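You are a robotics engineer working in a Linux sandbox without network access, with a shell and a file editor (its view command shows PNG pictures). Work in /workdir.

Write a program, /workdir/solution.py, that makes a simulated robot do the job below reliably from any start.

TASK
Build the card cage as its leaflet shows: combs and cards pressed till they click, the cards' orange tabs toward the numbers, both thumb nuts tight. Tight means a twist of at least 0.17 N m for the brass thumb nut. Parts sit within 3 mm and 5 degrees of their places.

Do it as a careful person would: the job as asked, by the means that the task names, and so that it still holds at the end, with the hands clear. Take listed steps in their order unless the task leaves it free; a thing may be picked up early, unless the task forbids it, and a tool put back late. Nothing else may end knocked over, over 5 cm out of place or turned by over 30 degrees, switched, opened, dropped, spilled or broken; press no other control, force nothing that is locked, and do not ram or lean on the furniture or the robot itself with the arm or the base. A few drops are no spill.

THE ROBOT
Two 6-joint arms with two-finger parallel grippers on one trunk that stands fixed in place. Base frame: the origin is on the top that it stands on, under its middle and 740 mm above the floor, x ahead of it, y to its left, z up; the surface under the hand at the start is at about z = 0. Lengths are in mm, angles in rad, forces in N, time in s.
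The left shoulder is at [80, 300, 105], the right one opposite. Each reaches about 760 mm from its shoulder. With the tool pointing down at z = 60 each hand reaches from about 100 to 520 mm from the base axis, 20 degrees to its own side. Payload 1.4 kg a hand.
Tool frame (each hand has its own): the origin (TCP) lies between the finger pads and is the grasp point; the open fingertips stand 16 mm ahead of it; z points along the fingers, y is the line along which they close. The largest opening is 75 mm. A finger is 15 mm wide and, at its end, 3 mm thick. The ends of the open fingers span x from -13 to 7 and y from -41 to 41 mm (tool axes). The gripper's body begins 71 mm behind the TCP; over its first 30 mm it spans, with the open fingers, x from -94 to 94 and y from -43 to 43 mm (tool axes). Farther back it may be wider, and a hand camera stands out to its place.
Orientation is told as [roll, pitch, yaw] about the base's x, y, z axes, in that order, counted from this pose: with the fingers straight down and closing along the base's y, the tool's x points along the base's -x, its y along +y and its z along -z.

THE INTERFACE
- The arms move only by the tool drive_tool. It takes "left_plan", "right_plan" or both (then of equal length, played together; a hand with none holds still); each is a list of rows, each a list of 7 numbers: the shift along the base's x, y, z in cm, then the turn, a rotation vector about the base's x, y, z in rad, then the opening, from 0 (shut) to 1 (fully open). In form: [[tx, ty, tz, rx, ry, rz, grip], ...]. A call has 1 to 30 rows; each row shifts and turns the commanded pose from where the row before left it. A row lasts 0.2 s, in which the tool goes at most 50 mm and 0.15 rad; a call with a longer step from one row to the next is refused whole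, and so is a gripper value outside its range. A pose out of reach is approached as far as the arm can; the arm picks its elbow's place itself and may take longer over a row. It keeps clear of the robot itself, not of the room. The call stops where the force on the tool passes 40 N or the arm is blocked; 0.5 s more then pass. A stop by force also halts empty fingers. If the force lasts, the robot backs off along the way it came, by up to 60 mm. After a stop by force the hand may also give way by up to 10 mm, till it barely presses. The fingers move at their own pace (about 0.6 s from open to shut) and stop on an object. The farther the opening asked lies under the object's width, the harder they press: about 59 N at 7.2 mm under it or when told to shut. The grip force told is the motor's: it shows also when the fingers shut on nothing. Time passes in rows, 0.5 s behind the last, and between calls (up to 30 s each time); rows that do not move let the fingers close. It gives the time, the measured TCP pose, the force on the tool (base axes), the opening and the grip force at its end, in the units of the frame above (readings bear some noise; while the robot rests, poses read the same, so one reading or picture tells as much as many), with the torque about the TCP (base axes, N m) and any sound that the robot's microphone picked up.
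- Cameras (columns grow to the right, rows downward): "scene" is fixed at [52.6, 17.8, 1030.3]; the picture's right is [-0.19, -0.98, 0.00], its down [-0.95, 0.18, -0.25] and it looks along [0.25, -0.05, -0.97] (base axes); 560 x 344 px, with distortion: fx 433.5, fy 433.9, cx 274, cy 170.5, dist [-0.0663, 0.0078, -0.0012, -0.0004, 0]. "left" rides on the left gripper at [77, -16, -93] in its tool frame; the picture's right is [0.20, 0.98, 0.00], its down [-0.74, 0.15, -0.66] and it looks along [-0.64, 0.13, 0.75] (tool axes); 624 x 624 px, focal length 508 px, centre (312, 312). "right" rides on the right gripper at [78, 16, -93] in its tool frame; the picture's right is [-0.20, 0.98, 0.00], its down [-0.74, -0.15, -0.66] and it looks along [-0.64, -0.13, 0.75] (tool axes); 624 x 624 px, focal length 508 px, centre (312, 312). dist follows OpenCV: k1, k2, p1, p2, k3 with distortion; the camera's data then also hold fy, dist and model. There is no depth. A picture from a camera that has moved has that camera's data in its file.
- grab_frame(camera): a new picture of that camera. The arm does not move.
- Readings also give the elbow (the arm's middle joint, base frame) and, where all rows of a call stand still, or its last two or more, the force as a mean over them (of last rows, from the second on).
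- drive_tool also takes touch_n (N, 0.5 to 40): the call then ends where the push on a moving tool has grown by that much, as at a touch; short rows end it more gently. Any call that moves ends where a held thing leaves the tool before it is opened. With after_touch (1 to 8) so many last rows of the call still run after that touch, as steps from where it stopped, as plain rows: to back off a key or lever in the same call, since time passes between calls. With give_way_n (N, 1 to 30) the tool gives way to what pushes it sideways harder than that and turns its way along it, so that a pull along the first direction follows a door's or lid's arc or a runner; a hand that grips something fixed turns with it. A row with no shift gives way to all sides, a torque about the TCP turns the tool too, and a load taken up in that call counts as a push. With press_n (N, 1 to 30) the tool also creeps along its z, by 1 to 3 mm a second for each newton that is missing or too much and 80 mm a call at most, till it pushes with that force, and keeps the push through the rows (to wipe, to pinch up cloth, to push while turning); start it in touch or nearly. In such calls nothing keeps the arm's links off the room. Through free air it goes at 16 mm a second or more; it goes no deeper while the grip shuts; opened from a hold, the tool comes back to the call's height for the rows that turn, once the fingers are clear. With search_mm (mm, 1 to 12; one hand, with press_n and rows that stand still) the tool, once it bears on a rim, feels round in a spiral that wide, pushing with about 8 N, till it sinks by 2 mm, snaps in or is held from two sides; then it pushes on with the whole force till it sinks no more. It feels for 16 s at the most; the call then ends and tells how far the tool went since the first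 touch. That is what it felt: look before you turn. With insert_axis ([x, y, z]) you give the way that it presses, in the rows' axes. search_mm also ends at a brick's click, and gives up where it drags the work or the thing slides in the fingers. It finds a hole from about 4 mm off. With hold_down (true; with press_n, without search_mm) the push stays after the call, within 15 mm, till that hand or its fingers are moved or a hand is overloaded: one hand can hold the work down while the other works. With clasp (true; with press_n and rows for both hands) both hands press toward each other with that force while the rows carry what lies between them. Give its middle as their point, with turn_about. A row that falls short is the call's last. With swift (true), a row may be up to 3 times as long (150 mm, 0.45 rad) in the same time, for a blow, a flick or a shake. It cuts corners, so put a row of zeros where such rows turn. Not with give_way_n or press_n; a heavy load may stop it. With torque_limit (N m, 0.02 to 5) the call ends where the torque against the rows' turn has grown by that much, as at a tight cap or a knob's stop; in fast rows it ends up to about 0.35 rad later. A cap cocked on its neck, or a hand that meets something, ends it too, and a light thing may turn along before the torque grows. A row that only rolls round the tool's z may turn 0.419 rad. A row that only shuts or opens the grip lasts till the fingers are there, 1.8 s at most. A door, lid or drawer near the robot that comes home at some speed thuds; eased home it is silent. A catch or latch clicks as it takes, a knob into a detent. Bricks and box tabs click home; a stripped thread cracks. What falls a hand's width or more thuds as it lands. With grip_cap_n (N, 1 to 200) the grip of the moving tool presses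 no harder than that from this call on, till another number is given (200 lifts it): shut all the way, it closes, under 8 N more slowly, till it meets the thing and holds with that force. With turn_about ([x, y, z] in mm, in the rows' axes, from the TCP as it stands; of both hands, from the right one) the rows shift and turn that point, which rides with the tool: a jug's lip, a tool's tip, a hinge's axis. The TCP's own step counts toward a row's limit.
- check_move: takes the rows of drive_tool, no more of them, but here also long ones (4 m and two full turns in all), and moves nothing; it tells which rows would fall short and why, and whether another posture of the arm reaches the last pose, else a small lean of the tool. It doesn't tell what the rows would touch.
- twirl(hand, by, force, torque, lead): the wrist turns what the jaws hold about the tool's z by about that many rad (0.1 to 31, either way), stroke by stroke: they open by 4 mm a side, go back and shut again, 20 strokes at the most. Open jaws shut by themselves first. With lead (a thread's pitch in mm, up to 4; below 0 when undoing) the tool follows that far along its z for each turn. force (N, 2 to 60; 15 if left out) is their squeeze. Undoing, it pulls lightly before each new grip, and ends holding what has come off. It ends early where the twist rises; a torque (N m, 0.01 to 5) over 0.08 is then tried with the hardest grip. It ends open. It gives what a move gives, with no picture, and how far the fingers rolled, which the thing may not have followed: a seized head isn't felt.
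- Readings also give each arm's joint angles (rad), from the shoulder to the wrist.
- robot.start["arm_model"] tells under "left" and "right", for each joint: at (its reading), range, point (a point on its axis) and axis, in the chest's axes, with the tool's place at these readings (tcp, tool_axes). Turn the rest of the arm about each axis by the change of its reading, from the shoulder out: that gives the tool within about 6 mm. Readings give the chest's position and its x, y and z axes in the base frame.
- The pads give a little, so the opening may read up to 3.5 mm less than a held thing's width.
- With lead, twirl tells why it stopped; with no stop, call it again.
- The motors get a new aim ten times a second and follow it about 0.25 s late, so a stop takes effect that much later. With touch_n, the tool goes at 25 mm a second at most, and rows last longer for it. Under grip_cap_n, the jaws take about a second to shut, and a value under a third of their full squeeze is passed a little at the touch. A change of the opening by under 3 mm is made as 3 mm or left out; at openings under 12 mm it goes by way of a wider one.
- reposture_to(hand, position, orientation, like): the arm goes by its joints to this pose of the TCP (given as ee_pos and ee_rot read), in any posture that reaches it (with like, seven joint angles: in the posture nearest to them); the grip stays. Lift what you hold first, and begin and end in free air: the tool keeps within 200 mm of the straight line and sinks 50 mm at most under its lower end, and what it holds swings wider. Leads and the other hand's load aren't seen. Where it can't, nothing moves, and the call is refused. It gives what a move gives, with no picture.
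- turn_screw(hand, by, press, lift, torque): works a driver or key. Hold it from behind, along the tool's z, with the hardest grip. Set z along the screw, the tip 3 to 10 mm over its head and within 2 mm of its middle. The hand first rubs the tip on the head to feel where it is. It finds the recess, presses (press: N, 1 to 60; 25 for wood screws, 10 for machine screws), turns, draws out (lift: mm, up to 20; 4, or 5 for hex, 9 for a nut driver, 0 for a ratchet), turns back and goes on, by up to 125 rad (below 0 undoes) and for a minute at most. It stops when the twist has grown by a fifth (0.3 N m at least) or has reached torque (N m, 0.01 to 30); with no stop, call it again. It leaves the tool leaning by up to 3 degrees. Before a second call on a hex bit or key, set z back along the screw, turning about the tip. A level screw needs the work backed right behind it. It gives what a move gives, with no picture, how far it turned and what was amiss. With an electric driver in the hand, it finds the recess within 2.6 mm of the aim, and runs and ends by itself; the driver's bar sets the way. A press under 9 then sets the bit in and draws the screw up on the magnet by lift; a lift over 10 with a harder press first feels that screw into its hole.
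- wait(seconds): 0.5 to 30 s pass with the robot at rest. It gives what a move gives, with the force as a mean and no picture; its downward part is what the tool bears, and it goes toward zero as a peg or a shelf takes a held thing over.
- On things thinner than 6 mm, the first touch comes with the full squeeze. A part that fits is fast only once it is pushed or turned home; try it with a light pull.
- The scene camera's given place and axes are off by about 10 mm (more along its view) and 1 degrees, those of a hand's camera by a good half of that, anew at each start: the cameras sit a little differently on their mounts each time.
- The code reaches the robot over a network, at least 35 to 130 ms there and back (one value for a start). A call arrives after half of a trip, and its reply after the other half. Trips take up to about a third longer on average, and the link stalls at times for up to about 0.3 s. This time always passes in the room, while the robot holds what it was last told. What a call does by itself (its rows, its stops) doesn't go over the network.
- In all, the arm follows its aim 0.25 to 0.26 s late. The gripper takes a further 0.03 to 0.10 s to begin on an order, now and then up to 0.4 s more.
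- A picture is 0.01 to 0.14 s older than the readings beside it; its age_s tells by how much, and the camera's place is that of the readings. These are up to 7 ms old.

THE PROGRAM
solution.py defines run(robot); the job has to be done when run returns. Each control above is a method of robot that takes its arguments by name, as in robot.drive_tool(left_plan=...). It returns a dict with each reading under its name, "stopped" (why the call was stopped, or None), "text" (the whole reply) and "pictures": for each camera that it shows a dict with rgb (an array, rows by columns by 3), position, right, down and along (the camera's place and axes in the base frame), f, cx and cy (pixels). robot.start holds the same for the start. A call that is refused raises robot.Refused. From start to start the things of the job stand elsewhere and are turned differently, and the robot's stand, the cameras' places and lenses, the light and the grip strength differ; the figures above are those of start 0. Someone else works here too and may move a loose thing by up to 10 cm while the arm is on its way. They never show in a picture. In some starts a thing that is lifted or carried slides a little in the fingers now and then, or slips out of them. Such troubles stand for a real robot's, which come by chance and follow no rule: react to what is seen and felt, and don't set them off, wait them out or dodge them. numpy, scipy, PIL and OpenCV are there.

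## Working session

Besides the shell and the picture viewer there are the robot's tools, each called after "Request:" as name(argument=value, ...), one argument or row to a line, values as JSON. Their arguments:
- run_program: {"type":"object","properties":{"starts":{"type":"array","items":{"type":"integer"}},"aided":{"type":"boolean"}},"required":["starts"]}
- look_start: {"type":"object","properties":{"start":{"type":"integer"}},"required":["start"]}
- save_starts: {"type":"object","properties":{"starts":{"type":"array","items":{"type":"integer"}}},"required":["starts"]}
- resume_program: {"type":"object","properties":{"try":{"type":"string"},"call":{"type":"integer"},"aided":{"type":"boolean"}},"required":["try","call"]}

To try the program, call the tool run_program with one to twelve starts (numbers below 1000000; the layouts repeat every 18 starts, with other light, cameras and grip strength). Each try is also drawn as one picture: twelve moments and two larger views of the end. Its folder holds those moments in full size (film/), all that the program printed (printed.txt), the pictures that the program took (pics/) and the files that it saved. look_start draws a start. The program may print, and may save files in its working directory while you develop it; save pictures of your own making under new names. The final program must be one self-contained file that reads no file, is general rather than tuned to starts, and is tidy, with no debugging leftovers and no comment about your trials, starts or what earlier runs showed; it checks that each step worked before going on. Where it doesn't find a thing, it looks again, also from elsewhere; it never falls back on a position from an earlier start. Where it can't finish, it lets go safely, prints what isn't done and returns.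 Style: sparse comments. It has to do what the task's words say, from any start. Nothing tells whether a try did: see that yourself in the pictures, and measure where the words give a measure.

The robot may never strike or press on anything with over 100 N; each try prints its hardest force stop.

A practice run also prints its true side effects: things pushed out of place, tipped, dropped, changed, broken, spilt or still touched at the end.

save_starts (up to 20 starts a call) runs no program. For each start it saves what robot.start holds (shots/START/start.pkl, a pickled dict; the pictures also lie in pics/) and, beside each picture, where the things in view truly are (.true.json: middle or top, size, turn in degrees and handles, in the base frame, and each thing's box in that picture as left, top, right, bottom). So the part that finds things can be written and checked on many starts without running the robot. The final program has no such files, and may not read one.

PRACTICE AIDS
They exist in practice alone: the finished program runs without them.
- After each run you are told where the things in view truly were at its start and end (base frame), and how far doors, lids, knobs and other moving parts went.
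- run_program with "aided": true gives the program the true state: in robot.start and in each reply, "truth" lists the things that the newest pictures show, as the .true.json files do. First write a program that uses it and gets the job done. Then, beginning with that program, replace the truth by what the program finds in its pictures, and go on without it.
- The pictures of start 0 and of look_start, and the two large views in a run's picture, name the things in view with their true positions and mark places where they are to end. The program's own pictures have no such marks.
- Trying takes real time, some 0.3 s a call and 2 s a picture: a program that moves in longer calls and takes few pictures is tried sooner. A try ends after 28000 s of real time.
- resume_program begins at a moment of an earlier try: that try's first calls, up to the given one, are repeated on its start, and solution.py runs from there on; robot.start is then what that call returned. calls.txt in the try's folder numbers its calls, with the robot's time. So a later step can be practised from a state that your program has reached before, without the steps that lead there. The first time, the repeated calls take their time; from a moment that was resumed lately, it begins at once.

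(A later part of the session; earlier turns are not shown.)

```bash
cd /workdir; for s in 144 148 157 156; do echo "== $s"; grep -n "PRINT" runs/055_start$s/dev.txt | cut -c1-130; done; sed -n '/CHECKPOINT -1/,/CHECKPOINT 1 /p' runs/055_start148/dev.txt | sed 's/stopped in row \([0-9]*\).*asked;[^]]*\]/touch \1/' | grep -v "^    refine\|reach_for\|cage None\|cage [0-9]*/" | cut -c1-170 | grep -v "^  pic" | head -170
```

```text
== 144
160:PRINT trying again: the comb is not home yet
173:PRINT trying again: out of reach
565:PRINT trying again: the yellow card is not home yet
778:PRINT trying again: stopped on the way: stopped in row 6 (right hand): the held thing left the tool; the commanded pose is now
== 148
297:PRINT trying again: the comb is not home yet
382:PRINT trying again: the comb is not home yet
468:PRINT trying again: the comb is not home yet
479:PRINT trying again: the comb is not where it was
881:PRINT trying again: the yellow card is not home yet
== 157
279:PRINT trying again: the other hand does not see the comb
394:PRINT trying again: the comb is not home yet
449:PRINT trying again: the other hand does not see the comb
1037:PRINT trying again: stopped on the way: stopped in row 6 (left hand): the held thing left the tool; the commanded pose is now
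== 156
263:PRINT trying again: the black card is not where it was
527:PRINT trying again: the yellow card is not home yet
CHECKPOINT -1 call 136 time 334.1
real time 500 cpu 96
> fit [136] t=334 real=535 comb [249. -99.  17.] 
> take [136] t=334 real=537 comb [249. -99.  17.] l 0.7 G[ 0 47 35] z[ 0.  -0.3 -0.9] sp24
      truth guide comb [167.0, -191.0, 6.0] -88.0 90
      truth guide comb [254.0, -100.0, 18.0] -92.0 0
< take widths [11.2, 74.9] [249.5 -98.4  54.9]
      truth guide comb [167.0, -191.0, 6.0] -88.0 90
      truth guide comb [254.0, -100.0, 55.0] -92.0 0
> insert [151] t=384 real=559 left 
> enter [171] t=408 real=592  
< enter widths [11.2, 74.9] [454.5 -56.5  30.6]
      truth guide comb [459.0, -60.0, 31.0] -90.0 0
    push 10 F [-3.5  1.3  8.5] T [-0.08  0.1  -0.09] [ 0.7  2.3 -1.1  0.2  0.1  0.1]
   [176] left drive_tool ['heard: snap'] [ 0.  -0.6 18.9]
    push 16 F [ 0.  -0.6 18.9] T [-0.13  0.26  0.02] [-2.4  2.7 -4.8  0.7  0.4 -0. ]
    push 3 F [ 5.1 -4.   1.1] T [ 0.14  0.27 -0.03] [ 0.   1.9 -0.   0.3 -0.1  0.1]
    push 3 F [ 2.5 -2.9  1.8] T [0.15 0.25 0.  ] [ 1.1  2.  -0.3  0.2 -0.2  0.1]
< insert widths [24.1, 74.9] [454.5 -56.2  29.5]
      truth guide comb [459.0, -60.0, 30.0] -90.0 0
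CHECKPOINT 0 call 183 time 422.6
real time 607 cpu 120
> fit [183] t=423 real=607 comb [ 163. -194.    7.] 
> take [183] t=423 real=609 comb [ 163. -194.    7.] l 0.8 G[-13 -50  18] z[0.9 0.5 0. ] sp14
      truth guide comb [158.0, -247.0, 6.0] -89.0 90
< take widths [34.3, 74.9] [ 155.4 -198.6   42.8]
      truth guide comb [158.0, -246.0, 41.0] -89.0 90
> hand_over [200] t=445 real=627 comb [ 155. -199.   43.]  r 0.6 G[ 0 -3 35] z[ 0.   0.2 -1. ] sp20
      truth guide comb [421.0, 87.0, 152.0] 6.0 55
< hand_over widths [55.3, 11.2] [374.7  85.9 161.4]
      truth guide comb [421.0, 86.0, 152.0] 6.0 55
> insert [218] t=473 real=664 right 
> enter [233] t=500 real=711  
   [234] right drive_tool ["touch 5 [-1.3 -0.4 -0.9]
   [240] right drive_tool ["touch 3 [-1.1 -0.9 -1.9]
   [246] right drive_tool ["touch 6 [-1.  -1.7  0.3]
< enter widths [74.9, 11.2] [372.7 -58.6  33.7]
      truth guide comb [377.0, -5.0, 38.0] 90.0 4
      truth guide comb [459.0, -60.0, 30.0] -90.0 0
    push 10 F [ 1.3  1.9 14.2] T [ 0.07  0.04 -0.04] [-0.7 -2.3  2.7 -0.   0.3 -0.5]
    push 16 F [ 1.4  0.3 15.7] T [-0.05  0.06  0.  ] [-1.  -1.2  2.3  0.2  0.4 -0.4]
    push 22 F [ 1.1 -0.2 22.7] T [0.02 0.07 0.01] [-1.2 -1.2  1.7  0.1  0.5 -0.3]
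    push 26 F [-1.7 -3.8 21.3] T [ 0.23 -0.03  0.  ] [-1.4 -0.6  1.3  0.2  0.7 -0.3]
    push 30 F [-0.9 -1.2 26. ] T [-0.07 -0.09  0.01] [-3.1 -3.5 -3.8 -0.1  1.3 -0.5]
    push 34 F [-1.1 -1.6 33.4] T [ 0.11 -0.15  0.02] [-4.5 -2.8 -5.5 -0.2  1.7 -0.4]
    push 37 F [ 0.1  0.1 38.3] T [-0.07 -0.17  0.05] [-4.8 -3.  -6.2 -0.1  1.9 -0.4]
    push 40 F [-0.7 -4.  38.2] T [ 0.07 -0.16  0.11] [-5.3 -1.9 -6.3  0.2  2.1 -0.3]
   [257] right drive_tool ['stopped in row 2 (right hand): the force on the tool passed its limit at 43 N (the readings are from after the stop); the commanded pose is no
    push 46 F [-1.7 -1.7 14.1] T [ 0.13 -0.02  0.03] [-1.3 -1.3  2.   0.7  0.8 -0.4]
    push 3 F [ 1.1 -0.3  4.8] T [ 0.2   0.03 -0.03] [-1.2 -1.2  3.4  0.7  0.7 -0.3]
< insert widths [74.9, 19.2] [372.8 -58.5  32.9]
      truth guide comb [377.0, -5.0, 37.0] 90.0 4
      truth guide comb [459.0, -60.0, 30.0] -90.0 0
< fit TROUBLE the comb is not home yet
> recover [263] t=550 real=784
PRINT trying again: the comb is not home yet
> fit [263] t=550 real=784 comb [373. -58.  33.] 
> take [263] t=550 real=786 comb [373. -58.  33.] r 0.4 G[ 0 -3 35] z[ 0.   0.2 -1. ] sp24
      truth guide comb [377.0, -5.0, 37.0] 90.0 4
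      truth guide comb [459.0, -60.0, 30.0] -90.0 0
< take widths [74.9, 11.2] [372.5 -58.3  69.3]
      truth guide comb [377.0, -6.0, 74.0] 90.0 4
      truth guide comb [459.0, -60.0, 30.0] -90.0 0
> insert [279] t=570 real=806 right 
> enter [286] t=584 real=839  
   [287] right drive_tool ["touch 6 [-0.6 -1.1  0.5]
   [293] right drive_tool ["touch 5 [-1.  -2.   0.1]
< enter widths [74.9, 11.5] [371.8 -57.2  33.6]
      truth guide comb [376.0, -4.0, 37.0] 90.0 4
      truth guide comb [459.0, -60.0, 30.0] -90.0 0
    push 10 F [ 0.1  0.5 12.6] T [ 0.1   0.04 -0.01] [-2.   0.1  2.4  3.2  0.9  0.1]
    push 16 F [-0.7 -1.5 15.3] T [ 0.2   0.04 -0.02] [-2.4  0.4  1.8  3.2  1.   0.2]
    push 22 F [ 0.5  0.3 23.6] T [ 0.2   0.02 -0.03] [-4.4 -1.1 -0.   2.8  1.1  0.2]
    push 26 F [ 0.   0.1 23.9] T [ 0.16  0.09 -0.02] [-4.4 -1.7 -0.7  2.8  1.4  0.2]
    push 30 F [ 0.7  1.6 27.9] T [ 0.    0.09 -0.02] [-5.3 -2.8 -4.5  2.5  1.7  0.1]
    push 34 F [ 2.   0.8 35.5] T [ 0.01  0.11 -0.01] [-5.8 -2.  -5.5  2.6  1.7  0.2]
    push 37 F [-0.7  0.  33.5] T [ 0.17 -0.02 -0.01] [-5.  -2.1 -5.8  2.5  1.9  0.2]
   [303] right drive_tool ['stopped in row 4 (right hand): the force on the tool passed its limit at 43 N (the readings are from after the stop); the commanded pose is no
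    push 40 F [ 1.2  0.6 17.1] T [-0.13  0.09 -0.04] [-1.6  0.9  1.9  3.3  0.6  0.3]
    push 3 F [ 0.9  1.1 -0.5] T [-0.03  0.03 -0.01] [ 1.   1.2  4.3  3.5 -0.1  0.2]
< insert widths [74.9, 24.5] [373.9 -57.7  32.7]
      truth guide comb [378.0, -4.0, 37.0] 90.0 4
      truth guide comb [459.0, -60.0, 30.0] -90.0 0
< fit TROUBLE the comb is not home yet
> recover [309] t=624 real=903
PRINT trying again: the comb is not home yet
> fit [309] t=624 real=903 comb [374. -58.  33.] 
> take [309] t=624 real=904 comb [374. -58.  33.] r 0.4 G[ 0 -3 35] z[ 0.   0.2 -1. ] sp24
      truth guide comb [378.0, -4.0, 37.0] 90.0 4
      truth guide comb [459.0, -60.0, 30.0] -90.0 0
< take widths [74.9, 11.2] [374.  -57.6  69.1]
      truth guide comb [378.0, -4.0, 73.0] 90.0 4
      truth guide comb [459.0, -60.0, 30.0] -90.0 0
> insert [323] t=641 real=925 right 
> enter [336] t=660 real=966  
   [337] right drive_tool ["touch 8 [-0.9 -1.2  0.2]
< enter widths [74.9, 11.2] [371.  -57.8  33.5]
      truth guide comb [375.0, -5.0, 37.0] 90.0 4
      truth guide comb [459.0, -60.0, 30.0] -90.0 0
    push 10 F [ 0.6  0.7 15.1] T [0.06 0.09 0.02] [-2.2 -0.2  2.4  3.6  0.6  0.4]
    push 16 F [-1.6 -1.9 14.7] T [0.27 0.03 0.04] [-2.7  0.7  2.3  3.7  0.7  0.5]
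    push 22 F [ 1.1 -0.4 22.9] T [0.12 0.07 0.03] [-4.6 -1.3  0.4  3.4  1.1  0.5]
    push 26 F [ 0.1 -0.4 25. ] T [0.2  0.05 0.05] [-5.3 -1.9 -1.3  3.2  1.5  0.5]
    push 30 F [-0.9  0.6 26. ] T [0.1  0.07 0.01] [-5.5 -3.2 -4.7  2.9  1.7  0.3]
    push 34 F [ 1.4  1.1 37.1] T [0.08 0.11 0.  ] [-7.7 -2.5 -5.8  2.9  1.8  0.5]
    push 37 F [ 0.1 -0.8 35.3] T [ 0.22  0.11 -0.03] [-6.9 -2.1 -6.   2.9  2.   0.5]
   [347] right drive_tool ['stopped in row 3 (right hand): the force on the tool passed its limit at 42 N (the readings are from after the stop); the commanded pose is no
    push 40 F [-0.6 -0.9 16.4] T [-0.01  0.1   0.  ] [-2.4  0.4  1.9  3.9  0.5  0.4]
    push 3 F [ 0.3 -0.7  1.1] T [ 0.13 -0.02 -0.01] [-2.8 -0.2  4.2  3.8  0.6  0.5]
< insert widths [74.9, 24.1] [362.1 -57.1  28.7]
      truth guide comb [345.0, -4.0, 10.0] 90.0 102
      truth guide comb [459.0, -60.0, 30.0] -90.0 0
< fit TROUBLE the comb is not home yet
> recover [353] t=690 real=1012
PRINT trying again: the comb is not home yet
> fit [353] t=690 real=1012 comb [362. -57.  29.] 
> take [353] t=690 real=1014 comb [362. -57.  29.] r 0.5 G[ 0 -3 35] z[ 0.   0.2 -1. ] sp14
> lose [357] t=698 real=1020 comb [362. -57.  29.]
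< lose TROUBLE the comb is not where it was
< take TROUBLE the comb is not where it was
< fit TROUBLE the comb is not where it was
> recover [357] t=698 real=1020
PRINT trying again: the comb is not where it was
> fit [357] t=698 real=1020 comb [362. -57.  29.] 
> seek [357] t=698 real=1020 comb [362. -57.  29.]
  HUNT comb views 115 123 patch 184.0 -235.0 540.0 121.0 -> 0.86 [340.  -1.  10.] tilt 102 truth {(345.0, -4.0, 10.0): 102, (459.0, -60.0, 30.0): 0} cpu 11
  HUNT comb views 115 126 patch 192.0 -149.0 487.0 147.0 -> 0.87 [340.  -2.   9.] tilt 102 truth {(345.0, -4.0, 10.0): 102, (459.0, -60.0, 30.0): 0} cpu 15
> take [385] t=761 real=1107 comb [340.  -2.  10.] r 1.1 G[13 67 18] z[-1.   0.2  0. ] sp8
      truth guide comb [345.0, -5.0, 10.0] 90.0 103
      truth guide comb [459.0, -60.0, 30.0] -90.0 0
< take widths [74.9, 33.9] [341.   -0.6  45. ]
      truth guide comb [346.0, -3.0, 46.0] 90.0 103
      truth guide comb [459.0, -60.0, 30.0] -90.0 0
> examine [397] t=790 real=1128 comb [341.  -1.  45.]
  HUNT comb views 130 133 patch 63.0 -281.0 329.0 -16.0 -> 0.14 [ 50. -44. 246.] tilt 120 truth {(459.0, -60.0, 30.0): 0} cpu 10
> hand_over [406] t=805 real=1176 comb [ 197. -148.  191.]  l 0.7 G[ 0  3 35] z[ 0.  -0.2 -1. ] sp20
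      truth guide comb [159.0, -85.0, 179.0] 5.0 27
< hand_over widths [11.2, 54.9] [156.6 -83.6 180.6]
      truth guide comb [159.0, -85.0, 179.0] 5.0 27
> insert [427] t=851 real=1218 left 
> enter [443] t=866 real=1245  
   [444] left drive_tool ["touch 7 [-1.   1.1 -0.4]
< enter widths [11.2, 74.9] [372.5 -56.9  30.8]
      truth guide comb [377.0, -60.0, 31.0] 90.0 0
      truth guide comb [459.0, -60.0, 30.0] -90.0 0
    push 10 F [-0.8  0.  11.6] T [-0.3  -0.02  0.  ] [-1.2  0.9 -1.3  0.2  0.4 -0.1]
    push 16 F [ 3.1 -0.9 18.4] T [-0.02  0.23  0.  ] [-2.8 -0.1 -2.2  0.1  0.4 -0.2]
   [449] left drive_tool ['heard: snap'] [-1.8  2.3 17.5]
    push 22 F [-1.8  2.3 17.5] T [-0.21 -0.02  0.03] [-0.4  1.4 -3.4  0.2  0.5  0.1]
    push 3 F [-1.7  2.6  0.8] T [-0.24 -0.17  0.03] [-0.3  0.9 -0.5  0.1  0.4  0. ]
< insert widths [24.1, 74.9] [372.9 -57.   29.3]
      truth guide comb [377.0, -60.0, 30.0] 90.0 0
      truth guide comb [459.0, -60.0, 30.0] -90.0 0
CHECKPOINT 1 call 455 time 881.5
```

```bash
cd /workdir && wc -l lib/*.py && cat lib/a_base.py lib/b_colours.py lib/c_shape.py lib/d_parts.py
```

```text
   146 lib/a_base.py
    39 lib/b_colours.py
    93 lib/c_shape.py
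   137 lib/d_parts.py
   173 lib/e_vision.py
   163 lib/f_find.py
   272 lib/g_arm.py
   171 lib/h_cell.py
    97 lib/i_kinds.py
   187 lib/j_survey.py
   300 lib/k_plan.py
   344 lib/l_handle.py
   239 lib/m_job.py
  2361 total
"""Builds the card cage: two combs, seven cards, two pillars, the bar and two thumb nuts."""
import collections
import contextlib
import dataclasses
import functools
import itertools
import operator

import cv2
import numpy as np
from scipy.sparse.csgraph import dijkstra
from scipy.spatial import ConvexHull, cKDTree
from scipy.spatial.transform import Rotation

PI = np.pi
UP = np.array([0., 0., 1.])
RNG = np.random.default_rng(1)
first = operator.itemgetter(0)


class Trouble(Exception):
    """A step did not work out."""


class NoWay(Trouble):
    """No free way leads to a posture."""


# ---------------------------------------------------------------- geometry

def Rx(a):
    c, s = np.cos(a), np.sin(a)
    return np.array([[1, 0, 0], [0, c, -s], [0, s, c]])


def Ry(a):
    c, s = np.cos(a), np.sin(a)
    return np.array([[c, 0, s], [0, 1, 0], [-s, 0, c]])


def Rz(a):
    c, s = np.cos(a), np.sin(a)
    return np.array([[c, -s, 0], [s, c, 0], [0, 0, 1]])


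def T(R=np.eye(3), p=(0, 0, 0)):
    M = np.eye(4)
    M[:3, :3], M[:3, 3] = R, p
    return M


def inv(M):
    return T(M[:3, :3].T, -M[:3, :3].T @ M[:3, 3])


def at(M, X):
    return np.asarray(X, float) @ M[:3, :3].T + M[:3, 3]


def moved(M, d):
    return T(M[:3, :3], M[:3, 3] + d)


def pivot(R, point):
    """A turn about a point."""
    return T(R, point - R @ point)


def rotv(w):
    return Rotation.from_rotvec(w).as_matrix()


def nudge(M, d):
    """M shifted by d[:3] and turned about its own origin by d[3:]."""
    return T(rotv(d[3:]) @ M[:3, :3], M[:3, 3] + d[:3])


def gap(A, B):
    """The nudge that takes B to A."""
    return np.r_[A[:3, 3] - B[:3, 3], Rotation.from_matrix(A[:3, :3] @ B[:3, :3].T).as_rotvec()]


def norm(v):
    return np.linalg.norm(v, axis=-1)


def unit(v):
    return v / (norm(v)[..., None] + 1e-12)


def ramp(x, a, b):
    return np.clip((x - a) / (b - a), 0, 1)


def spread(mm, rad):
    return np.diag(np.r_[np.ones(3) * mm, np.ones(3) * rad] ** 2)


# ---------------------------------------------------------------- kinematics

SIGN = {'left': 1, 'right': -1}
DOWN = np.diag([-1., 1, -1])
FLANGE, TCP = Ry(PI / 2), np.array([166.3, 0, -44])
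LOW = np.array([-2.5, -1.535, -1.1, -1.535, -1.42, -2.059])
HIGH = np.array([2.5, 2.059, 1.483, 1.535, 1.42, 2.059])


def chain(side, q):
    """The places of shoulder, elbow, forearm root and both wrist joints, and the tool's pose."""
    R = Rz(q[0])
    shoulder = np.array([60, 300 * SIGN[side], 105.]) + 20 * R[:, 0]
    R = R @ Ry(q[1])
    elbow = shoulder + 264 * R[:, 2]
    R = R @ Ry(q[2])
    root = elbow + R @ [40, 0, 60]
    wrist = root + 205 * R[:, 0]
    R = R @ Ry(q[3])
    swivel = wrist + 74 * R[:, 0]
    R = R @ Rz(q[4]) @ Rx(q[5])
    return np.array([shoulder, elbow, root, wrist, swivel]), T(R @ FLANGE, swivel + R @ TCP)


def fk(side, q):
    return chain(side, q)[1]


def ik(side, M):
    """Joint angles for a tool pose; beyond their limits where it is out of reach."""
    R = M[:3, :3] @ FLANGE.T
    w = M[:3, 3] - R @ TCP - [60, 300 * SIGN[side], 105.]
    q1 = np.arctan2(w[1], w[0])
    Q = Rz(-q1) @ R
    pitch = np.arctan2(-Q[2, 0], Q[0, 0])
    r, z = np.hypot(w[0], w[1]) - 20 - 74 * np.cos(pitch), w[2] + 74 * np.sin(pitch)
    upper, fore, d = 264., np.hypot(245, 60), np.clip(np.hypot(r, z), 20, 516)
    q2 = np.arctan2(r, z) - np.arccos((upper ** 2 + d ** 2 - fore ** 2) / (2 * upper * d))
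    q3 = PI / 2 + np.arctan2(60, 245) - np.arccos((upper ** 2 + fore ** 2 - d ** 2) / (2 * upper * fore))
    return np.array([q1, q2, q3, pitch - q2 - q3, np.arcsin(np.clip(Q[1, 0], -1, 1)), np.arctan2(-Q[1, 2], Q[1, 1])])


def leeway(q):
    """How far joint angles stay from their limits, and the wrist from the shoulder's axis."""
    out = 20 + 264 * np.sin(q[1]) + 245 * np.cos(q[1] + q[2]) + 60 * np.sin(q[1] + q[2]) + 74 * np.cos(q[1:4].sum())
    return min(np.min(q - LOW), np.min(HIGH - q), (out - 70) / 300)


# ---------------------------------------------------------------- colours

# Per colour, with the table top as grey of brightness 1: hue and its tolerance in degrees,
# then the ramps (from, to) of saturation and of brightness that rise into it and fall out of it.
PALETTE = {
    'other': (0, 999, (-2, -1, 8, 9), (-2, -1, 8, 9)),
    'green': (143, 28, (.07, .18, 8, 9), (.03, .08, 8, 9)),
    'black': (0, 999, (-2, -1, .2, .35), (-2, -1, .45, .65)),
    'grey': (0, 999, (-2, -1, .1, .18), (.25, .42, 8, 9)),
    'cream': (45, 32, (.025, .05, .18, .28), (.2, .35, 8, 9)),
    'paper': (40, 35, (.025, .045, .16, .26), (.5, .8, 8, 9)),
    'white': (50, 45, (.012, .03, .12, .2), (.25, .42, 8, 9)),
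    'brass': (44, 16, (.13, .28, 8, 9), (.08, .16, 8, 9)),
    'orange': (23, 13, (.3, .5, 8, 9), (.15, .3, 8, 9)),
    'red': (3, 14, (.25, .45, 8, 9), (.05, .12, 8, 9)),
    'yellow': (46, 13, (.2, .38, 8, 9), (.1, .2, 8, 9)),
    'blue': (225, 22, (.1, .25, 8, 9), (.06, .14, 8, 9)),
}
CODE = {name: k for k, name in enumerate(PALETTE)}
HIDDEN, NOTHING = -2, -1
GLARE = np.array([1.06, 1.02, .92])  # overexposed spots count as cream


def tone(rgb):
    """Hue, saturation and brightness."""
    r, g, b = rgb[..., 0], rgb[..., 1], rgb[..., 2]
    value = (r + g + b) / 3
    x, y = r - (g + b) / 2, (g - b) * .866
    return np.degrees(np.arctan2(y, x)), np.hypot(x, y) / (value + .05) * 2 / 3, value


def likeness(code, tones):
    hue, tolerance, *ramps = list(PALETTE.values())[code]
    like = ramp(np.abs((tones[0] - hue + 180) % 360 - 180), tolerance * 1.2, tolerance * .7)
    for x, (a, b, c, d) in zip(tones[1:], ramps):
        like = like * ramp(x, a, b) * ramp(x, d, c)
    return like


# ---------------------------------------------------------------- shapes

def box(x, y, z):
    return np.array(list(itertools.product(x, y, z)), float)


def rod(x, y, r, z, n=24):
    turns = (np.arange(n) + .5) * 2 * PI / n
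    return np.array([[x + r * np.cos(a), y + r * np.sin(a), h] for a in turns for h in z])


def hole(x, y, z, r, colour, n=10):
    """Outline points of a dark hole in a face that looks up (z above 0) or down."""
    turns = np.arange(n) * 2 * PI / n
    return [[x + r * c, y + r * s, z, -s, c, 0, 0, 0, 1 if z > 0 else -1, -c, -s, 0, CODE[colour], CODE['other']]
            for c, s in zip(np.cos(turns), np.sin(turns))]


class Shape:
    """Convex solids (corners, colour), points along their edges, and boxes that enclose them.

    A face loses its colour where the cosine of the viewing angle is below `sheen`.
    """

    def __init__(self, solids, marks=(), step=3., bulk=None, sheen=0.):
        self.solids, self.sheen = solids, sheen
        self.corners = np.vstack([V for V, _ in solids])
        self.low, self.high = self.corners.min(0), self.corners.max(0)
        self.middle = (self.low + self.high) / 2
        self.bulk = [(T(p=(V.min(0) + V.max(0)) / 2), np.ptp(V, axis=0) / 2) for V in bulk or [self.corners]]
        self.parts, rows = [], list(marks)
        for V, colour in solids:
            hull, code = ConvexHull(V), CODE.get(colour, HIDDEN)
            self.parts.append((np.unique(hull.equations.round(5), axis=0), code, V.mean(0), norm(V - V.mean(0)).max()))
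            for i, k in np.ndindex(hull.neighbors.shape if colour not in (None, 'grey') else (0, 0)):
                n1, n2 = hull.equations[[i, hull.neighbors[i, k]], :3]
                if hull.neighbors[i, k] > i and n1 @ n2 < .9995:
                    a, b = V[np.delete(hull.simplices[i], k)]
                    n = max(1, int(norm(b - a) / step))
                    rows += [[*(a + (b - a) * (m + .5) / n), *unit(b - a), *n1, *n2, code, NOTHING] for m in range(n)]
        rows = np.array(rows).reshape(-1, 14)
        self.P, self.tangent, self.n1, self.n2 = (rows[:, k:k + 3] for k in (0, 3, 6, 9))
        self.inside, self.outside = rows[:, 12].astype(int), rows[:, 13].astype(int)

    def joined(self, other, M):
        """This shape with another one fixed to it at M."""
        shape = Shape(self.solids + [(at(M, V), colour) for V, colour in other.solids], step=4)
        shape.bulk = self.bulk + [(M @ N, half) for N, half in other.bulk]
        return shape

    def balls(self):
        """Points along the edges of the enclosing box, as balls of no radius."""
        rim = box(*[np.linspace(a, b, int((b - a) / 7) + 2) for a, b in zip(self.low, self.high)])
        rim = rim[((rim == self.low) | (rim == self.high)).sum(1) >= 2]
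        return np.c_[rim, np.zeros(len(rim))]

    def skin(self):
        """Points on the faces, their normals scaled to the area that each counts for, and their colours."""
        main, rows = self.solids[0][1], []
        body = np.vstack([V for V, colour in self.solids if colour == main])
        for V, colour, n in [(body, main, 58)] + [(V, colour, 3) for V, colour in self.solids if colour != main]:
            areas = np.ptp(V, axis=0).prod() / np.ptp(V, axis=0)
            areas *= 1 if V is body else 500 / areas.sum()
            for axis, sign in itertools.product(range(3), (1, -1)):
                k = np.arange(round(n * areas[axis] / areas.sum()) + (V is body)) + .5
                aims = V.min(0) + np.ptp(V, axis=0) * np.insert(np.c_[k / len(k), k * .618 % 1], axis, .5, 1)
                normal = sign * np.eye(3)[axis]
                eye = self.middle + 5000 * normal
                far, code = self.cast(eye, unit(aims - eye))
                rows += [[*(eye + t * unit(aim - eye)), *normal * areas[axis] / len(k), CODE[colour]]
                         for t, aim in zip(far[code == CODE[colour]], aims[code == CODE[colour]])]
        rows = np.float32(rows)
        return rows[:, :3], rows[:, 3:6], rows[:, 6].astype(int)

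    def contains(self, X):
        return np.any([(X @ E[:, :3].T + E[:, 3]).max(1) < 0 for E, code, _, _ in self.parts if code != HIDDEN], 0)

    def cast(self, eye, D):
        """Distance along each ray to the first solid, and that solid's colour."""
        far, colour = np.full(len(D), np.inf), np.full(len(D), NOTHING)
        for E, code, centre, radius in self.parts:
            near = np.nonzero((centre - eye) @ (centre - eye) - (D @ (centre - eye)) ** 2 < radius ** 2)[0]
            if len(near):
                rate = D[near] @ E[:, :3].T
                t = -(E[:, :3] @ eye + E[:, 3]) / np.where(np.abs(rate) < 1e-9, 1e-9, rate)
                enter, leave = np.where(rate < 0, t, 0).max(1), np.where(rate >= 0, t, np.inf).min(1)
                hit = (enter < leave) & (enter < far[near])
                far[near[hit]], colour[near[hit]] = enter[hit], code
        return far, colour


# The cage's frame lies on its board, with slot 1 toward +y and the numbers toward -x.
# A part's frame lies at the middle of its underside and is turned as in the finished cage.
BOARD, PITCH, PIN_X, PIN_Y, STUD_Y, STUD_TOP = 11.6, 28., 41., 101., 124., 86.
CARDS = ['red', 'black', 'green', 'green', 'blue', 'yellow', 'white']


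def cage_shape():
    sockets = [box((-33.2, 25.3), (k * PITCH - 4.4, k * PITCH + 4.4), (0, 12)) for k in range(-3, 4)]
    pins = [rod(x, y, 1.6, (0, 11), 4) for x in (PIN_X, -PIN_X) for y in (PIN_Y, -PIN_Y)]
    studs, feet = ([rod(0, y, r, z, 8) for y in (STUD_Y, -STUD_Y)] for r, z in ((2.2, (0, STUD_TOP)), (6, (-6, 0))))
    board, spacer = (box((-51.8, 51.8), (-111.9, 111.9), z) for z in ((-1.06, 0), (-6, -1.06)))
    plate = box((-62, 62), (-138, 138), (-BOARD, -6))
    solids = [(board, 'green')] + [(V, 'grey') for V in [plate] + studs] + [(V, 'black') for V in [spacer] + sockets]
    return Shape(solids + [(V, None) for V in pins + feet], step=4,
                 bulk=[plate, np.vstack([board, spacer]), np.vstack(sockets)] + pins + studs + feet)


def comb_shape():
    solids = [box((-6, 6), (-106.1, 106.1), (0, 8.1))]
    slits = [-97.3] + [k * PITCH for k in range(-3, 4)] + [97.3]
    for a, b in zip(slits, slits[1:]):
        tooth, tip = box((-6, 6), (a + 1.2, b - 1.2), (8, 31.1)), box((-6, 6), (a + 3.8, b - 3.8), [35.2])
        solids.append(np.vstack([tooth, tip]))
    holes = [mark for y in (PIN_Y, -PIN_Y) for z in (0, 8.1) for mark in hole(0, y, z, 1.9, 'cream')]
    return Shape([(V, 'cream') for V in solids], holes, 2.5)


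def card_shape(colour):
    """A card. Its contacts and chips give no clean edges, but they tell which way round it lies."""
    faces = [(box((-43.7, 43.7), (-.8, .8), (7.3, 63)), colour), (box((-43.8, -34.2), (-2, 2), (55, 63.1)), 'orange')]
    contacts = box((-30, 22), (-.8, .8), (0, 7.3))
    chips = [(box(x, (-3.5, -.8), z), 'black') for x in ((-25, -7), (8, 23)) for z in ((16, 23), (29, 36))]
    shape = Shape(faces + [(contacts, 'other'), (box((-30, 30), (-3.5, -.8), (14, 44)), None)], step=2)
    shape.skin = Shape(faces + [(contacts, 'brass')] + chips).skin
    return shape


def holder_shape():
    solids = [box((-37.7, 37.7), (-8.7, 8.7), (-5, 7))]
    solids += [box((28 * s, 37.7 * s), (-8.7, 8.7), (7, 20)) for s in (1, -1)]
    return Shape([(V, 'black') for V in solids], bulk=solids)


def bar_shape():
    V = np.vstack([box((-10, 10), (-132, 132), (0, 8.2)), box((-8, 8), (-134.1, 134.1), (0, 8.2))])
    return Shape([(V, 'red')], hole(0, STUD_Y, 8.2, 2.7, 'red') + hole(0, -STUD_Y, 8.2, 2.7, 'red'), sheen=.17)


def finger_solids():
    """The finger on the tool's +y side, its pad at y = 0."""
    levels = [box(x, y, [z]) for x, y, z in (((-6, 7.1), (-.3, 2.7), 16), ((-28.9, 7.1), (0, 7.5), -10.5),
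                                             ((-51, 7.1), (2.3, 17.7), -35), ((-82, 7.1), (3, 30), -60))]
    return [(np.vstack(pair), None) for pair in zip(levels, levels[1:])]


def finger_outline(width):
    """The edges of both fingers that the hand's camera sees against the background."""
    corners = np.array([[-50.95, 2.31, -35], [-6.05, -.29, 14.98], [7.11, -.29, 16], [7.11, 2.74, 16],
                        [7.05, 7.5, -10.54], [7.1, 17.66, -35]]) + [0, width / 2, 0]
    outward = np.array([[0, -1, 0], [0, -1, 0], [0, 0, 1], [0, 1, 0], [0, 1, 0]])
    marks = [[*(a + (b - a) * (k + 1) / (n + 1)) * flip, *unit(b - a) * flip, .64, 0, -.75, *out * flip,
              CODE['black'], CODE['other']] for flip in ([1, 1, 1], [1, -1, 1])
             for a, b, out, n in zip(corners, corners[1:], outward, (40, 5, 2, 12, 24)) for k in range(n)]
    return Shape([(box((-1, 1), (-1, 1), (-1, 1)), None)], marks)


CAGE, COMB, BAR, HOLDER = cage_shape(), comb_shape(), bar_shape(), holder_shape()
CARD = {colour: card_shape(colour) for colour in CARDS}
PILLAR = Shape([(rod(0, 0, 7.45, (0, 68.3)), 'brass')], hole(0, 0, 68.3, 2.5, 'brass'), 2)
PEG = Shape([(rod(0, 0, 12.9, (-4, 0)), 'black'), (rod(0, 0, 2, (0, 13), 4), None)],
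            bulk=[box((-12, 12), (-12, 12), (-4, 0)), box((-2, 2), (-2, 2), (0, 13))])
NUT = Shape([(rod(0, 0, 12.55, (3.9, 13), 36), 'brass'), (rod(0, 0, 7.05, (0, 3.9), 18), 'brass')],
            hole(0, 0, 13, 2.6, 'brass') + hole(0, 0, 0, 2.6, 'brass'), 2)
LEAFLET = Shape([(np.vstack([box((-96, 96), (-210, 210), [0]), box([0], (-210, 210), [265])]), 'paper')], step=8)
LEAFLET.bulk = [(T(Ry(s * .348), [-s * 29, 0, 126]), np.array([20, 210, 141.])) for s in (1, -1)]
LEAFLET_FOOT = Shape([(box((-6, 6), (-210, 210), (0, 1)), 'paper')])
BOARD_TOP = Shape([(box((-52, 52), (-112, 112), (-1, 0)), 'green')])
BOUNDS = [box((-900, 600), (-900, -368.5), (-20, 1500)), box((320, 600), (-900, 1200), (-20, 1500)),
          box((-160, 600), (485, 1200), (-20, 275))]
BENCH = Shape([(V, None) for V in BOUNDS], bulk=BOUNDS)
TRAY = Shape([(box((-45, 45), (-45, 45), (0, 22)), 'red')], step=4)
REST = Shape([(box((-16, 16), (-5, 5), (0, 9)), 'black')], step=2)
FINGER = Shape(finger_solids())
PALM = Shape([(box((-100, 8), (-50, 50), (-100, -60)), None), (box((-84, -4), (-40, 40), (-200, -100)), None)])
CAMERA = Shape([(box((50, 115), (-40, 40), (-135, -70)), None), (box((-4, 60), (-14, 14), (-135, -100)), None)])
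LINK = Shape([(box((-45, 45), (-45, 45), (-45, 305)), None)])
STANDS = [box((15, 105), (y - 45, y + 45), (0, 70)) for y in (300, -300)]
STANDS += [box((20, 100), (y - 102, y + 102), (0, 4)) for y in (300, -300)]
STANDS += [box((-90, 42), (-48, 48), (0, 40)), box((-70, 15), (-28, 28), (0, 900))]
TRUNK = Shape([(V, None) for V in STANDS], bulk=STANDS)
MIRROR = np.diag([1., -1, 1, 1])


def hand_covers(tool, width):
    apart = T(p=[0, width / 2, 0])
    return [(FINGER, tool @ apart), (FINGER, tool @ MIRROR @ apart), (PALM, tool)]


def link_cover(a, b):
    along = unit(b - a)
    across = unit(np.cross(along, UP + [1e-6, 0, 0]))
    return LINK, T(np.array([across, np.cross(along, across), along]).T, a)


def finger_balls():
    balls = []
    for z in (14.5, 11, 7, 3, -2, -8, -15, -23, -33, -45, -59):
        r = np.interp(-z, (-16, 10.5, 35, 60), (1.5, 3.8, 8.9, 15))
        back = np.interp(-z, (-16, 35, 71), (-6, -51, -94))
        balls += [[x, r, z, r] for x in np.linspace(7.1 - r, back + r, int((7 - back) / (1.6 * r + 1.5)) + 1)]
    return np.array(balls)


FINGER_BALLS = finger_balls()
HAND_BALLS = np.array([[x, y, -82, 15] for x in (-80, -56, -32, -8) for y in (-32, -11, 11, 32)]
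                      + [[-44, 0, z, 34] for z in (-110, -135, -160)] + [[-78, 0, -108, 20]]
                      + [[x, 0, -122 + x / 4, 13] for x in (-5, 15, 35, 55)]
                      + [[84, y, -101, 29] for y in (14, -14)], float)


def hand_balls(width):
    finger = FINGER_BALLS + [0, width / 2, 0, 0]
    return np.vstack([finger, finger * [1, -1, 1, 1], HAND_BALLS])


class Thing:
    """Something in the room. What has to be looked for has a kind."""

    def __init__(self, name, shape, M=None, kind=None):
        self.name, self.shape, self.M, self.kind = name, shape, M, kind
        self.home, self.hemmed, self.misses, self.snags, self.tries = None, None, [], [], 0
        self.fresh = self.doubtful = self.started = self.clicked = self.done = False

    @property
    def centre(self):
        return at(self.M, self.shape.middle)
```

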